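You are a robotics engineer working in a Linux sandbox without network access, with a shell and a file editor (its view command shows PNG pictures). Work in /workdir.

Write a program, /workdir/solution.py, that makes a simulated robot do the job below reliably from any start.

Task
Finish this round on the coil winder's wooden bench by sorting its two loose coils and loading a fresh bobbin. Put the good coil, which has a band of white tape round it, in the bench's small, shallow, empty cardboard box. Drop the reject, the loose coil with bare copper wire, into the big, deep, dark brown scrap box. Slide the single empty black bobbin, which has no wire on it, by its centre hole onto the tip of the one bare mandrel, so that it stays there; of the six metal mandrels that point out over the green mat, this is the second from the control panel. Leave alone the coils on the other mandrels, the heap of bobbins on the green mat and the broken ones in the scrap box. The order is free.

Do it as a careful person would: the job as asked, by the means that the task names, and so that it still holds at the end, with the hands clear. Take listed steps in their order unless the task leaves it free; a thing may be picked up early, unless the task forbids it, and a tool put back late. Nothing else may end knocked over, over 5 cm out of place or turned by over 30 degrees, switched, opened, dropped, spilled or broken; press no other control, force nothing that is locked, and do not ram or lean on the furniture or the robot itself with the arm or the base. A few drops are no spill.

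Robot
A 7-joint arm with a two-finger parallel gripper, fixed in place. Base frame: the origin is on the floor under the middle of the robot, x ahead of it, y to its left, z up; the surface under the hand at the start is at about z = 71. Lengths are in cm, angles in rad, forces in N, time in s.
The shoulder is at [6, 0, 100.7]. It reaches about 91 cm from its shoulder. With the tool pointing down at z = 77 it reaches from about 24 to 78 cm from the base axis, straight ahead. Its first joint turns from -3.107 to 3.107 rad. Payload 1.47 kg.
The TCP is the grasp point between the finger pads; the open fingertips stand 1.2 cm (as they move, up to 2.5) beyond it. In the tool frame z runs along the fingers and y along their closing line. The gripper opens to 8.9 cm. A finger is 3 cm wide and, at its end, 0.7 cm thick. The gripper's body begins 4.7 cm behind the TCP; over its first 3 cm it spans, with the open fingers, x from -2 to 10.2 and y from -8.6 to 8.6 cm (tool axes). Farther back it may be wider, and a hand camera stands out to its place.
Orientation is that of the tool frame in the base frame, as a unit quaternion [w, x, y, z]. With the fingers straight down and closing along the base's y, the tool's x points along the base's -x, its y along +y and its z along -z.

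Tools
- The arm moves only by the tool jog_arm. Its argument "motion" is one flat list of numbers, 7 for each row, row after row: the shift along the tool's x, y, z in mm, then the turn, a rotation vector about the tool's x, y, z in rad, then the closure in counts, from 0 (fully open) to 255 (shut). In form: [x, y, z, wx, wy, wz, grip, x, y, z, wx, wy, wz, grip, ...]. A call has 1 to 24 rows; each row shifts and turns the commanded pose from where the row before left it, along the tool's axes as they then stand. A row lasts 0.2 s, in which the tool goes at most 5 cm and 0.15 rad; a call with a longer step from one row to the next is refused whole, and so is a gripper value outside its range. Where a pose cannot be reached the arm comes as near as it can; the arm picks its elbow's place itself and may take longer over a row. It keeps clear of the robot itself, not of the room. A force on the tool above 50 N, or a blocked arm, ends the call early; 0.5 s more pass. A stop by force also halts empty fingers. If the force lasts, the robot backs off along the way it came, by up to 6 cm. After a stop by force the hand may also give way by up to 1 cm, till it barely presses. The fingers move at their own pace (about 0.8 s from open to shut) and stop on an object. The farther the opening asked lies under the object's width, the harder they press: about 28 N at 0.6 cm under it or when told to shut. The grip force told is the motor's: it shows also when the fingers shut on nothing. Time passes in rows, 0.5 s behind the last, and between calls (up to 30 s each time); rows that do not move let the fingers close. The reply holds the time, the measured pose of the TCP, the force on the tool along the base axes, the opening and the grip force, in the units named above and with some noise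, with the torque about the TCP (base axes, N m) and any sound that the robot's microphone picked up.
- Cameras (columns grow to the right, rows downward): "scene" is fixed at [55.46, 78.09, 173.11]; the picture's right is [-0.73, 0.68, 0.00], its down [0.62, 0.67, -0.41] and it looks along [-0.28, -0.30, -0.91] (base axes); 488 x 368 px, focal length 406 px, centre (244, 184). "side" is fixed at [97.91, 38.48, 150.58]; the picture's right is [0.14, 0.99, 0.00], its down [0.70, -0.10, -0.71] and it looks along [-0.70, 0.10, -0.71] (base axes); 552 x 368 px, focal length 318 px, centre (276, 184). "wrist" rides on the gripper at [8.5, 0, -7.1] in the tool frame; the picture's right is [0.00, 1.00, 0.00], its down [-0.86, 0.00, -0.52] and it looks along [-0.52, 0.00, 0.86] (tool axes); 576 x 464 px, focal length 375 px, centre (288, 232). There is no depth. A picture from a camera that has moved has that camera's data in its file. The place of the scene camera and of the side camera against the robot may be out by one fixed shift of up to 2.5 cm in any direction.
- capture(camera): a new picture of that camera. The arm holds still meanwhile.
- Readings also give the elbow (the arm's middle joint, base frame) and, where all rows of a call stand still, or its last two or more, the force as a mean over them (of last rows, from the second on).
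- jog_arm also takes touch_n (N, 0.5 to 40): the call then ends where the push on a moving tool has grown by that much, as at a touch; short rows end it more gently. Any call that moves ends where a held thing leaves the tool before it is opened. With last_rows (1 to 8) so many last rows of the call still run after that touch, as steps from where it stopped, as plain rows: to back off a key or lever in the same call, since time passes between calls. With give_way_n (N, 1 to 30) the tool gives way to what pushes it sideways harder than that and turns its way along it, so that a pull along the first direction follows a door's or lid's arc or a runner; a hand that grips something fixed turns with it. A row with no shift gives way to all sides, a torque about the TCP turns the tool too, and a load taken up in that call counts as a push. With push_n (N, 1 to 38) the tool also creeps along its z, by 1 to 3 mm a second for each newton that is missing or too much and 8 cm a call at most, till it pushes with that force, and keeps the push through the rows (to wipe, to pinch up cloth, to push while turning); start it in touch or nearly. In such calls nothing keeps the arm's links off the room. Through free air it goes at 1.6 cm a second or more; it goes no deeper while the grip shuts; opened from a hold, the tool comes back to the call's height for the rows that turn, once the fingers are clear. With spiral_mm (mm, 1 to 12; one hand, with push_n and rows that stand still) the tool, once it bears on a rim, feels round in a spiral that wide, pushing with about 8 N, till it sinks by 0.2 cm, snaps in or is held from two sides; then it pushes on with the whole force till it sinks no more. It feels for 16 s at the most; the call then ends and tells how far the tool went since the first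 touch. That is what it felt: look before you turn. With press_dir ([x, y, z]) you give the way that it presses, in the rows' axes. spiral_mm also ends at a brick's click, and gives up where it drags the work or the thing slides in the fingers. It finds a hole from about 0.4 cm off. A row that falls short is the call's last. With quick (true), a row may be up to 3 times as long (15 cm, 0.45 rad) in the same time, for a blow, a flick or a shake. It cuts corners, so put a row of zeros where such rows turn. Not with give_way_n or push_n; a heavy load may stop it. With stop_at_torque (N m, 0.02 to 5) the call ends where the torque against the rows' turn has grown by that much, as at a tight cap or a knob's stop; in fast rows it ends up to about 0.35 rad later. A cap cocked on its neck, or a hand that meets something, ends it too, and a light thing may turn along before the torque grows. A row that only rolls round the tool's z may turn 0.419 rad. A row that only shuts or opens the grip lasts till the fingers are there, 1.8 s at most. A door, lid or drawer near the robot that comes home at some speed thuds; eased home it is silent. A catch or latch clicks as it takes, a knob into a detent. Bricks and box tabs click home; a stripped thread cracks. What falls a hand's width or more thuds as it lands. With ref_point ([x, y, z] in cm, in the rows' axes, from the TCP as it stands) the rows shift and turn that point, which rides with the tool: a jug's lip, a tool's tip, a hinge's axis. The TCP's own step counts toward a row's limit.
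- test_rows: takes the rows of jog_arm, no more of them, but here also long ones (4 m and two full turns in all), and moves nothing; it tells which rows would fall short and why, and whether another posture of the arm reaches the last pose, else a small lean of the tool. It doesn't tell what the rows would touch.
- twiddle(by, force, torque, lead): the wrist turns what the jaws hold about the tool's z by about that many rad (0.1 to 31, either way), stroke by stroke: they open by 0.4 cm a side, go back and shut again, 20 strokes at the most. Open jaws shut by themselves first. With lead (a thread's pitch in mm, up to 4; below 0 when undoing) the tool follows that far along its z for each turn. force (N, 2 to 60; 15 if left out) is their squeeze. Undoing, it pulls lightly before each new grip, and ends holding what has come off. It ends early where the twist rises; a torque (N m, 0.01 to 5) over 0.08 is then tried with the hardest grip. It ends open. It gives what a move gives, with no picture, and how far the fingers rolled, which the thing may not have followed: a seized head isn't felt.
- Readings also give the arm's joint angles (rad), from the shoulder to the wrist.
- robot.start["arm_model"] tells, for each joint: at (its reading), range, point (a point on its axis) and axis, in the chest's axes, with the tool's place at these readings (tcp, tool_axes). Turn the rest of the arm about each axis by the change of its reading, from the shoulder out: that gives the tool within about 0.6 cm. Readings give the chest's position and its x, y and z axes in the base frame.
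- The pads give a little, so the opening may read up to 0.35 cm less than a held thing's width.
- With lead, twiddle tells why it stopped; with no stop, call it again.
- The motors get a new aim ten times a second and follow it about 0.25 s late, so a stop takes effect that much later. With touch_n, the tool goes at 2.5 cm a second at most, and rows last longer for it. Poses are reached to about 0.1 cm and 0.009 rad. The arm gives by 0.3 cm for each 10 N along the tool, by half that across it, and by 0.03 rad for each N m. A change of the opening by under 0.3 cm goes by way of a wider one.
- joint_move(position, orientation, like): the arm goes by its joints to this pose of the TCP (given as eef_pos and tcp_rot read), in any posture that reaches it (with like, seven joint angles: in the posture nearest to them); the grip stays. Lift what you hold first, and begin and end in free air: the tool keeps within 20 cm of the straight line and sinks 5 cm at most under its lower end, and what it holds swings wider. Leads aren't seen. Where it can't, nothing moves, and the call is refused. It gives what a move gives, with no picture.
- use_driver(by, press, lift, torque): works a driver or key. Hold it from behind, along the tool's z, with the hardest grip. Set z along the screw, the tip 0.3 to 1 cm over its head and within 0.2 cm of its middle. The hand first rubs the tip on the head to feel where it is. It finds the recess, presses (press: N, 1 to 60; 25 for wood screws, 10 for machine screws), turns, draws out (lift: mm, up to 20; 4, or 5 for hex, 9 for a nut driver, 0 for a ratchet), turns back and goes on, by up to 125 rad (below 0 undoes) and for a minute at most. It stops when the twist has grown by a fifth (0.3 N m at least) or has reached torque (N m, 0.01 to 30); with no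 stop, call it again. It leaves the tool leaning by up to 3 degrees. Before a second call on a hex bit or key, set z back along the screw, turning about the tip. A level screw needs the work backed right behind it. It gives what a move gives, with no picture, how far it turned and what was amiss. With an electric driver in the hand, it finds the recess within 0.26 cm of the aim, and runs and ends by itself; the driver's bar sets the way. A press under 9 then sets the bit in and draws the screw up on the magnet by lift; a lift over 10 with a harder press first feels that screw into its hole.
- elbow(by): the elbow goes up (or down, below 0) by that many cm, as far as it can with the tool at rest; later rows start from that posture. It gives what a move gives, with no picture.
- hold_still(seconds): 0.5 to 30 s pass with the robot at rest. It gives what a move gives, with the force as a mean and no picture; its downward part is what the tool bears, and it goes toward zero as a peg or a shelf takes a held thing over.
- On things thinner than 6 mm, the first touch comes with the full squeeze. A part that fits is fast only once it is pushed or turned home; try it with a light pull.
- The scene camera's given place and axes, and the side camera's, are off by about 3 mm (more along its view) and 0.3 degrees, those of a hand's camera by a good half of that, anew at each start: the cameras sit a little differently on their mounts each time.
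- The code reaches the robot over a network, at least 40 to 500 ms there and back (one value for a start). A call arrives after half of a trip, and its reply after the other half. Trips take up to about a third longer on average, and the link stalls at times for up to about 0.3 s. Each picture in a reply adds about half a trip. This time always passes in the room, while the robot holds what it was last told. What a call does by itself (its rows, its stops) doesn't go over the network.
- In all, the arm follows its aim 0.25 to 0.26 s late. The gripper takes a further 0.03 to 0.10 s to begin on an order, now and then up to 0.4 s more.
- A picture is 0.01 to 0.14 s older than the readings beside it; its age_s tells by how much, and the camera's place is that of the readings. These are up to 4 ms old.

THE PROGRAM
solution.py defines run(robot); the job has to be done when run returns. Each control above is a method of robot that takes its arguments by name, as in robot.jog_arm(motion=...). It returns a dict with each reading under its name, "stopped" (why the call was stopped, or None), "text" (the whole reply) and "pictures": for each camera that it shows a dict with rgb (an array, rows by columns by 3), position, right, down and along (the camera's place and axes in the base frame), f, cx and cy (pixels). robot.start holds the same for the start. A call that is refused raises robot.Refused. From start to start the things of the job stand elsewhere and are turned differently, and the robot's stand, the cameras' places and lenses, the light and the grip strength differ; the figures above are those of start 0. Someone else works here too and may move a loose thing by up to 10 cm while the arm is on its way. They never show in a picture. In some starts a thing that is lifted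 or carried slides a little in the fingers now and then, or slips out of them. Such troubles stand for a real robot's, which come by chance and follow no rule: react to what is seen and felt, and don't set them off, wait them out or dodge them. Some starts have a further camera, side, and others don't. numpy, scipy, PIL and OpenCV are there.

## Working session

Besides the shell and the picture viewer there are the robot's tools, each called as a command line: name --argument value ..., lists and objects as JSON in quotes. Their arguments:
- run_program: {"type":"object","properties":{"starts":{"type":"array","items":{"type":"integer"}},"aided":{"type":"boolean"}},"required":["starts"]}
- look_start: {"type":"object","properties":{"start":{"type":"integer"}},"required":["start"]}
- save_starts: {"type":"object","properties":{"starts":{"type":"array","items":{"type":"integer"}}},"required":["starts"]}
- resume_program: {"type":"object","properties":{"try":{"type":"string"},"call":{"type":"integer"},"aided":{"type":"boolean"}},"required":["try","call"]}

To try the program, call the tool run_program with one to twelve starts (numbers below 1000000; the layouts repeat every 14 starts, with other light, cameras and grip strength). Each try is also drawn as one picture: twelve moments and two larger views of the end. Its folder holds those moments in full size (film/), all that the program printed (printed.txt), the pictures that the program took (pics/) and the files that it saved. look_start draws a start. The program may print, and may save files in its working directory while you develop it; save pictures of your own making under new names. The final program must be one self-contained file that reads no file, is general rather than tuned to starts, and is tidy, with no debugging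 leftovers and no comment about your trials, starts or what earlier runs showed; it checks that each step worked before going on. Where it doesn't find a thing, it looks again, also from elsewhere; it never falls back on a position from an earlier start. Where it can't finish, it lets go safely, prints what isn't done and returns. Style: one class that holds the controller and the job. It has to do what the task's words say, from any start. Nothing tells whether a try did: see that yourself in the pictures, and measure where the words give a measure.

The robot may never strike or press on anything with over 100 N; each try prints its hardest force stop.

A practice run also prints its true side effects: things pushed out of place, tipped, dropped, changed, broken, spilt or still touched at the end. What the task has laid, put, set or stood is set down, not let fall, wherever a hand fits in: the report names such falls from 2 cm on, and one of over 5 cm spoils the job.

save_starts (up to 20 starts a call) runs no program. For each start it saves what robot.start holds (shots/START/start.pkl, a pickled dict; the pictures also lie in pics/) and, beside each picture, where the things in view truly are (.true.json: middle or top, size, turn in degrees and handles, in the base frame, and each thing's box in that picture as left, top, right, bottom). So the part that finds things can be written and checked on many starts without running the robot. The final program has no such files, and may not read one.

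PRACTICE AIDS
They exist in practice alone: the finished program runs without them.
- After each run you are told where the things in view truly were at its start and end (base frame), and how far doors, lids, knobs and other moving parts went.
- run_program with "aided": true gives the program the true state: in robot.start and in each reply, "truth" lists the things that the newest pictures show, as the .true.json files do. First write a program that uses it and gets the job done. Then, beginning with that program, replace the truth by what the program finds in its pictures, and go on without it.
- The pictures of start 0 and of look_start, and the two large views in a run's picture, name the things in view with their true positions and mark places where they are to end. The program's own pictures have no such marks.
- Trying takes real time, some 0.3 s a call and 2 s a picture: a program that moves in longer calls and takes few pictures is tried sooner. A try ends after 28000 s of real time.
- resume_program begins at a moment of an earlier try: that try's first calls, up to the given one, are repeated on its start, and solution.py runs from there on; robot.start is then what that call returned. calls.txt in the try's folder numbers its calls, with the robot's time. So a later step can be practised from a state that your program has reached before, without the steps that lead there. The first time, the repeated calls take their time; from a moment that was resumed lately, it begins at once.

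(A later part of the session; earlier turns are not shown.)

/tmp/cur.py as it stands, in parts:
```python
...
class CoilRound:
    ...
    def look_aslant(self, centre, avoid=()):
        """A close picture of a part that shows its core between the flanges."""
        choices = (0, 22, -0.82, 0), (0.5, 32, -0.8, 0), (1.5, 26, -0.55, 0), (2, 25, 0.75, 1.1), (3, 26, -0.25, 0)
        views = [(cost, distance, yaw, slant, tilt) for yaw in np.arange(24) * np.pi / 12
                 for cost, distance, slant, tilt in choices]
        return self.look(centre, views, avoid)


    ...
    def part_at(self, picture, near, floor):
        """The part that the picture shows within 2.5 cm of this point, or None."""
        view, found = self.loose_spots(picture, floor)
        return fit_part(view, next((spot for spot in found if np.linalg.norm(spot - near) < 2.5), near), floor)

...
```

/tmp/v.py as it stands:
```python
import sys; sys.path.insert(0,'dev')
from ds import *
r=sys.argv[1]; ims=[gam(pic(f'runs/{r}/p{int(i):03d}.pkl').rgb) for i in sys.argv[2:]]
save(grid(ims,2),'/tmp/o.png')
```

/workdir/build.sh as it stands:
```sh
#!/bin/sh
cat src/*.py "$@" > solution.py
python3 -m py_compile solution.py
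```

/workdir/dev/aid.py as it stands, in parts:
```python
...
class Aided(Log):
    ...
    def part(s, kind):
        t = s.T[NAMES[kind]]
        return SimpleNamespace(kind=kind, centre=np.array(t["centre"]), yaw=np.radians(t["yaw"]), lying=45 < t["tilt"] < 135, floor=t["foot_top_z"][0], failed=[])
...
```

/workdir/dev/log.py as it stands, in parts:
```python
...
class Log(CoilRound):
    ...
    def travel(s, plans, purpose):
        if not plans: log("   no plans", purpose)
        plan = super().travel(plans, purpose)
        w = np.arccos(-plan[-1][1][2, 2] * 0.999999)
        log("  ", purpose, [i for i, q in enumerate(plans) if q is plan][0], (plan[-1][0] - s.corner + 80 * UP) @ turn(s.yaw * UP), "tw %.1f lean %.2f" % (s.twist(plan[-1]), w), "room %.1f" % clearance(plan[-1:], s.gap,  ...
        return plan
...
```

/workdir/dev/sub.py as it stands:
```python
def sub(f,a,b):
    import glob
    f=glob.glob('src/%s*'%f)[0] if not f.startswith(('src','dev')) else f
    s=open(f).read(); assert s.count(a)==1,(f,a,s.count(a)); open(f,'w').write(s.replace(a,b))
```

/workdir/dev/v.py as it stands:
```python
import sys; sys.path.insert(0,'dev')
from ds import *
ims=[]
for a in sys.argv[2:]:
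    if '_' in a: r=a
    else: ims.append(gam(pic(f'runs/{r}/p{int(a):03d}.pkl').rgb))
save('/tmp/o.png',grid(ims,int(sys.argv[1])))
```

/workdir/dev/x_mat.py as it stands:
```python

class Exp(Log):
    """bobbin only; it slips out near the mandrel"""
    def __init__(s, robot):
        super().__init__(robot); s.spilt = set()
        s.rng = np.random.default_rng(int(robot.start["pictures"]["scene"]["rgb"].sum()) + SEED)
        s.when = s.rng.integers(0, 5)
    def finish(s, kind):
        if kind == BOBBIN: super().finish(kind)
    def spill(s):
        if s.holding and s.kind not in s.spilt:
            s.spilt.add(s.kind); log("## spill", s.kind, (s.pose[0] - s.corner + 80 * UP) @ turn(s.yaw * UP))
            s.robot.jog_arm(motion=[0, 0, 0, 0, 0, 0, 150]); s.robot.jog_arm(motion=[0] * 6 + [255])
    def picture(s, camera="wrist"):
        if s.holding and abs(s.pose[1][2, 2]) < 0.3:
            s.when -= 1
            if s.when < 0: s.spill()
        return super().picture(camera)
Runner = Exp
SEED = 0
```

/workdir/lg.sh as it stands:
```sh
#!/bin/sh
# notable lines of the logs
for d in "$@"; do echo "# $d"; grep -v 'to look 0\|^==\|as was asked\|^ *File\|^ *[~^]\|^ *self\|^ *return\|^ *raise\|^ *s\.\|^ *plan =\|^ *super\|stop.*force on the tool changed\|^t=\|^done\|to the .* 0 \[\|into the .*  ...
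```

```bash
cd /workdir; W=190 ./lg.sh runs/023_start409 | sed -n '25,70p'
```

```text
 p012 picture look_aslant inspect
 .fit_part [28.31 55.8 71.95] 71 ly0 q0.89 [0. 0.87 0.13]
 p013 picture look_aslant inspect
 .fit_part [41.13 58.81 71.95] 181 ly0 q0.88 [0.78 0.04 0.18]
 p014 picture look_down locate
 p015 picture look_aslant inspect
 .fit_part [31.54 76.88 81.26] 151 ly1 q0.79 [0. 0. 1.]
 p016 picture pick deliver
 .fit_part None
!! empty bobbin: the empty bobbin is not where it was
 p017 picture look_down overview
 p018 picture look_down overview
 p019 picture look_down overview
 .find_box scrap box [ 2.03 74.1 ] 2.59 q0.82
 .find_box packing box [63.54 37.82] 3.13 q0.78
 p020 picture look_aslant inspect
 .fit_part [28.23 55.82 71.95] 71 ly0 q0.90 [0. 0.9 0.1]
 p021 picture look_aslant inspect
 .fit_part [41.17 58.84 71.95] 181 ly0 q0.88 [0.83 0.03 0.13]
 p022 picture look_down locate
 p023 picture look_aslant inspect
 .fit_part [31.53 76.86 81.26] -29 ly1 q0.81 [0. 0. 1.]
 p024 picture pick deliver
 .fit_part None
!! empty bobbin: the empty bobbin is not where it was
 p025 picture look_down overview
 p026 picture look_down overview
 p027 picture look_down overview
 .find_box scrap box [ 2.03 74.07] 2.58 q0.82
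 .find_box packing box [63.48 37.81] 0.00 q0.77
 p028 picture look_aslant inspect
 .fit_part [28.32 55.8 71.95] 71 ly0 q0.90 [0. 0.89 0.11]
 p029 picture look_aslant inspect
 .fit_part [41.12 58.81 71.95] 1 ly0 q0.88 [0.85 0.03 0.12]
 p030 picture look_down locate
 p031 picture look_aslant inspect
 .fit_part [31.57 76.9 81.26] -29 ly1 q0.81 [0. 0. 1.]
 p032 picture pick deliver
 .fit_part None
!! empty bobbin: the empty bobbin is not where it was
 p033 picture look_down overview
 p034 picture look_down overview
 p035 picture look_down overview
 .find_box scrap box [ 2.02 74.08] 2.59 q0.80
 .find_box packing box [63.46 37.82] -0.01 q0.78
 p036 picture look_aslant inspect
```

```bash
cd /workdir; python3 dev/v.py 2 023_start409 15 16; grep -n "to the empty" runs/023_start409/log.txt | head -4
```

```text
21:   to the empty bobbin 0 [ 10.15 -33.24  73.62] tw 2.1 lean 0.00 room 13.2 [ 0.83  0.28  0.07  2.23 -0.03  0.63 -2.03]
48:   to the empty bobbin 0 [ 6.05  6.23 82.79] tw -0.2 lean 0.95 room 0.3 [ 0.67  0.94  0.79  1.53 -2.05  0.5   1.65]
72:   to the empty bobbin 0 [ 6.    6.25 82.79] tw -0.2 lean 0.95 room 0.3 [ 0.67  0.94  0.79  1.53 -2.06  0.51  1.66]
96:   to the empty bobbin 0 [ 5.98  6.32 82.79] tw -0.2 lean 0.95 room 0.3 [ 0.67  0.94  0.79  1.52 -2.06  0.51  1.66]
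```

View /tmp/o.png

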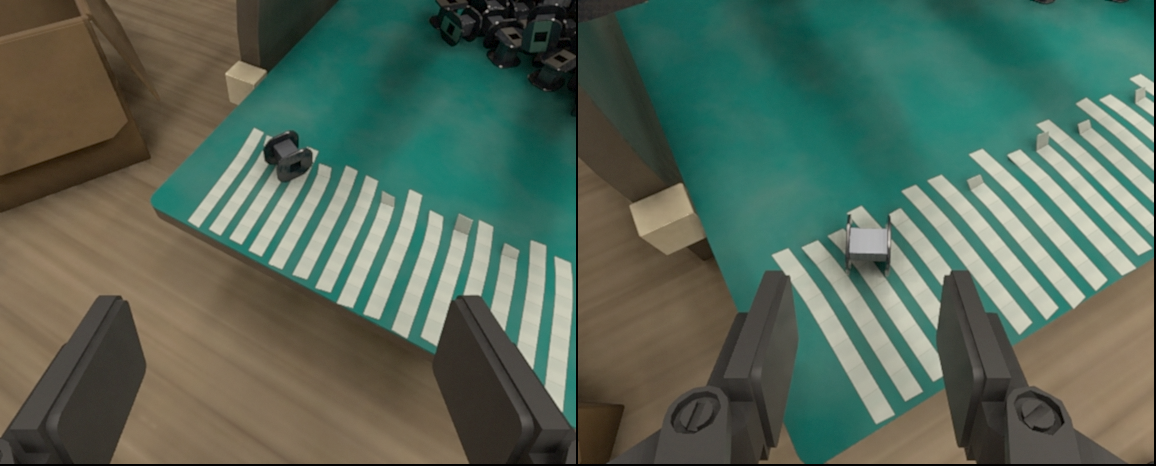

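```bash
cd /workdir; python3 - <<'E'
import sys; sys.path.insert(0,'dev')
from sub import sub
sub('70','''            if seen is None:
                break
            shift''','''            if seen is None:
                seen = self.part_at(self.look_aslant(part.centre), part.centre, part.floor)
                if seen is None:
                    break
                self.travel([[above, grasp]], f"to the {part.kind}")
            shift''')
E
./build.sh dev/log.py dev/x_mat.py
```

```text
(no output)
```

run_program --starts '[409]'

```text
start 409: the program ran to its end; ended at 311 s after 166 calls; force stops 0; side effects: none; picture: runs/024_start409/film.png
truly, at the start (base frame, cm): taped coil middle [40.9, 58.8, 71.9], turned 2.0 degrees; empty packing box middle [63.3, 37.9, 74.5], turned -1.0 degrees; loosely wound reject coil middle [28.1, 55.8, 71.9], turned -111.0 degrees; brown scrap box middle [1.8, 74.0, 78.0], turned -32.0 degrees; empty bobbin middle [35.4, 36.8, 71.9], turned -101.0 degrees; second side A mandrel top [37.6, 79.8, 94.1], turned 0.0 degrees; emergency stop knob middle [-0.5, 81.0, 94.6], slid to 0.0 (shut 0.0, open 0.7); yellow reset button middle [3.7, 83.0, 93.5], slid to -0.0 (shut 0.0, open 0.4); red stop button middle [7.9, 84.1, 93.3], slid to -0.0 (shut 0.0, open 0.4); broken bobbin middle [1.6, 67.6, 72.3], turned -36.0 degrees
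truly, at the end (base frame, cm): taped coil middle [40.9, 58.8, 71.9], turned 2.0 degrees; empty packing box middle [63.3, 37.9, 74.5], turned -1.0 degrees; loosely wound reject coil middle [28.1, 55.8, 71.9], turned -111.0 degrees; brown scrap box middle [1.8, 74.0, 78.0], turned -32.0 degrees; empty bobbin middle [37.3, 80.4, 81.2], turned -179.0 degrees; second side A mandrel top [37.6, 79.8, 94.1], turned 0.0 degrees; tape strip middle [38.8, 70.7, 80.0], turned 3.0 degrees; wound coil middle [27.6, 79.8, 93.7], turned 0.0 degrees; tape strip middle [52.0, 70.7, 80.0], turned 4.0 degrees; wound coil middle [47.6, 79.8, 93.7], turned 0.0 degrees
truly, parts that move: emergency stop knob slides from 0 (shut) to 7 (open) mm: 0 at the start, 0 to 0 on the way, 0 at the end; yellow reset button slides from 0 (shut) to 4 (open) mm: -0 at the start, -0 to -0 on the way, -0 at the end; red stop button slides from 0 (shut) to 4 (open) mm: -0 at the start, -0 to -0 on the way, -0 at the end; turret clamp lever turns from 0 (shut) to 55 (open) degrees: -0 at the start, -0 to -0 on the way, -0 at the end; green start button slides from 0 (shut) to 4 (open) mm: -0 at the start, -0 to -0 on the way, -0 at the end; tape strip length turns from 0 (shut) to 110 (open) degrees: 0 at the start, -0.1 to 0 on the way, -0.1 at the end; tape strip end turns from 0 (shut) to 110 (open) degrees: -0 at the start, -0 to 71.7 on the way, -0 at the end; tape strip length turns from 0 (shut) to 110 (open) degrees: -0.1 at the start, -0.1 to -0.1 on the way, -0.1 at the end
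empty bobbin: the bobbin sits badly in the fingers
empty bobbin: the part slipped out of the fingers
empty bobbin: no clear way to the empty bobbin
the empty bobbin is nowhere in sight
good coil: NOT DONE
reject coil: NOT DONE
empty bobbin: NOT DONE
```

```bash
cd /workdir; cut -c1-170 runs/024_start409/log.txt | sed -n '18,110p'
```

```text
   to look 0 [  2.84 -31.4   79.91] tw 1.8 lean 0.00 room 12.1 [ 0.96  0.2   0.09  2.34 -0.04  0.6  -1.8 ]
  p006 picture look_aslant inspect
   .fit_part [35.6  36.77 71.95] 79 ly0 q0.93 [0. 0. 1.]
   to the empty bobbin 0 [ 10.22 -33.26  73.62] tw 2.1 lean 0.00 room 13.2 [ 0.83  0.28  0.06  2.23 -0.03  0.63 -2.04]
  p007 picture pick deliver
   .fit_part [35.42 36.83 71.95] 80 ly0 q0.94 [0. 0. 1.]
   to the mandrel 0 [12.6  7.6 93.7] tw 0.4 lean 1.57 room 2.4 [ 1.28  0.7  -0.36  1.75  2.5   1.09 -2.53]
  p008 picture measure_mandrel slide_on
  p009 picture measure_mandrel slide_on
  p010 picture measure_mandrel slide_on
   .fit_mandrel [ 0.22 -0.1  -0.45] k3.01
  p011 picture held_bobbin slide_on
   .fit_bobbin [ 0.28  0.09 -0.28] pitch -0.01 k2.93
## spill empty bobbin [12.4   5.88 93.6 ]
  p012 picture held_bobbin held_bobbin_offset
   .fit_bobbin [-0.69  0.33 -0.89] pitch -0.03 k1.87
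!! empty bobbin: the bobbin sits badly in the fingers
== empty bobbin t=69 calls=29 pics=13
!! empty bobbin: the part slipped out of the fingers
  p013 picture depth_on_mandrel depth_on_mandrel
   depth None
== empty bobbin t=79 calls=32 pics=14
   to look 0 [-14.   -18.64 105.24] tw 0.1 lean 0.70 room 19.7 [ 1.4  -0.29  0.06  2.39  0.27  0.36 -0.33]
  p014 picture look_down overview
   to look 0 [ 10.   -30.64 105.24] tw 0.6 lean 0.70 room 25.5 [ 0.77 -0.29  0.    2.3   0.75  0.75 -1.26]
  p015 picture look_down overview
   to look 0 [ 38.   -34.64 105.24] tw 1.0 lean 0.70 room 25.7 [ 0.38  0.49 -0.02  1.32  0.73  1.17 -1.46]
  p016 picture look_down overview
   .find_box scrap box [ 1.97 74.13] 2.58 q0.81
   .find_box packing box [63.47 37.81] -0.01 q0.78
   to look 0 [ -4.16 -12.22  79.91] tw 1.6 lean 0.00 room 4.6 [ 1.28  0.62  0.04  1.67 -0.04  0.85 -1.54]
  p017 picture look_aslant inspect
   .fit_part [28.22 55.81 71.95] 70 ly0 q0.90 [0.   0.91 0.09]
   to look 0 [ 9.04 -9.22 79.91] tw 1.7 lean 0.00 room 3.4 [ 1.1   0.89  0.05  1.22 -0.04  1.04 -1.72]
  p018 picture look_aslant inspect
   .fit_part [41.1  58.8  71.95] 181 ly0 q0.88 [0.84 0.02 0.14]
   to look 0 [ 13.   -20.79 103.2 ] tw 0.6 lean 1.20 room 25.1 [ 0.76  0.01  0.06  2.19  1.75  0.71 -2.13]
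  p019 picture look_down locate
   to look 0 [19.56 -2.11 88.53] tw 1.0 lean 1.10 room 6.8 [ 0.82  1.12  0.01  0.88  1.22  1.13 -1.85]
  p020 picture look_aslant inspect
   .fit_part [36.51 81.44 80.95] 57 ly0 q0.73 [0.52 0.   0.48]
   to look 0 [ 38.   -25.43  98.99] tw 0.9 lean 0.40 room 19.4 [ 0.57  0.8  -0.02  0.91  0.37  1.23 -1.1 ]
  p021 picture look_down overview
   to look 0 [  5.48 -11.73 105.62] tw 0.9 lean 0.10 room 17.6 [ 1.08  0.55  0.09  1.04  0.04  1.48 -0.92]
  p022 picture look_down overview
   to look 0 [-14.    -8.63 106.95] tw 0.1 lean 0.40 room 13.6 [ 1.41  0.16  0.08  1.68  0.03  0.9  -0.11]
  p023 picture look_down overview
   .find_box scrap box [ 1.76 73.72] -0.55 q0.81
   .find_box packing box [63.51 37.63] 3.13 q0.80
   to look 0 [ 22.18 -15.05  79.91] tw -1.4 lean 0.00 room 8.4 [ 0.93  0.98 -0.01  1.04  0.    1.12  1.45]
  p024 picture look_aslant inspect
   .fit_part [40.81 58.79 71.95] 2 ly0 q0.90 [0.99 0.01 0.  ]
   to look 0 [ 10.15 -16.21  79.91] tw -1.3 lean 0.00 room 5.7 [ 1.06  0.67  0.01  1.59 -0.01  0.88  1.34]
  p025 picture look_aslant inspect
   .fit_part [28.05 55.76 71.95] 70 ly0 q0.92 [0.01 0.87 0.12]
   to look 0 [ 13.   -12.83 109.49] tw 0.5 lean 0.90 room 23.4 [ 0.92  0.16  0.05  1.8   0.92  0.59 -1.24]
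  p026 picture look_down locate
   to look 0 [ 1.75  0.47 88.53] tw -0.5 lean 1.10 room 3.9 [ 1.33  0.67  0.03  1.62 -1.89  0.55  2.2 ]
  p027 picture look_aslant inspect
   .fit_part [37.53 80.48 81.26] 95 ly1 q0.48 [0. 0. 1.]
   no plans to the empty bobbin
!! empty bobbin: no clear way to the empty bobbin
== empty bobbin t=161 calls=61 pics=28
   to look 0 [-14.   -18.64 105.24] tw 0.1 lean 0.70 room 19.6 [ 1.44 -0.29  0.02  2.4   0.23  0.35 -0.3 ]
  p028 picture look_down overview
   to look 0 [ 10.   -30.64 105.24] tw 0.6 lean 0.70 room 25.6 [ 0.77 -0.28  0.    2.3   0.74  0.75 -1.26]
  p029 picture look_down overview
   to look 0 [ 37.31 -25.26  98.99] tw 0.4 lean 0.40 room 19.4 [ 0.61  0.63  0.02  1.22  0.2   0.94 -0.54]
  p030 picture look_down overview
   .find_box scrap box [ 1.97 74.11] -0.55 q0.80
   .find_box packing box [63.58 37.59] 3.12 q0.80
   to look 0 [ 1.26 -7.03 79.91] tw 0.6 lean 0.00 room 4.2 [ 1.23  0.85  0.03  1.28 -0.03  1.01 -0.56]
  p031 picture look_aslant inspect
   .fit_part [28.24 55.69 71.95] 70 ly0 q0.90 [0.  0.9 0.1]
   to look 0 [ 8.84 -9.2  79.91] tw 1.7 lean 0.00 room 3.4 [ 1.1   0.89  0.05  1.21 -0.04  1.04 -1.72]
  p032 picture look_aslant inspect
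   .fit_part [41.09 58.8  71.95] 1 ly0 q0.88 [0.82 0.02 0.15]
   to look 0 [ 13.   -20.79 103.2 ] tw 0.6 lean 1.20 room 25.3 [ 0.78  0.02  0.04  2.19  1.74  0.71 -2.12]
  p033 picture look_down locate
   to look 0 [19.52 -1.93 88.53] tw 1.0 lean 1.10 room 6.7 [ 0.81  1.13  0.03  0.87  1.2   1.12 -1.84]
  p034 picture look_aslant inspect
   .fit_part [36.53 81.5  80.95] 63 ly0 q0.71 [0.63 0.   0.37]
   to look 0 [ 38.   -42.28 101.61] tw 1.1 lean 0.95 room 21.8 [ 0.17  0.41  0.02  1.6   1.04  1.18 -1.85]
  p035 picture look_down overview
   to look 0 [  5.48 -11.73 105.62] tw 0.9 lean 0.10 room 17.6 [ 1.09  0.55  0.07  1.05  0.04  1.48 -0.93]
  p036 picture look_down overview
   to look 0 [-14.    -8.63 106.95] tw 0.1 lean 0.40 room 13.6 [ 1.35  0.16  0.13  1.69  0.01  0.9  -0.1 ]
  p037 picture look_down overview
   .find_box scrap box [ 1.77 73.74] -0.55 q0.81
   .find_box packing box [63.5  37.83] -0.00 q0.78
   to look 0 [ 22.19 -15.04  79.91] tw -1.4 lean 0.00 room 8.4 [ 0.93  0.98 -0.    1.05  0.01  1.11  1.45]
  p038 picture look_aslant inspect
   .fit_part [40.77 58.79 71.95] -2 ly0 q0.90 [1. 0. 0.]
```

```bash
cd /workdir; ./build.sh dev/log.py
```

```text
(no output)
```

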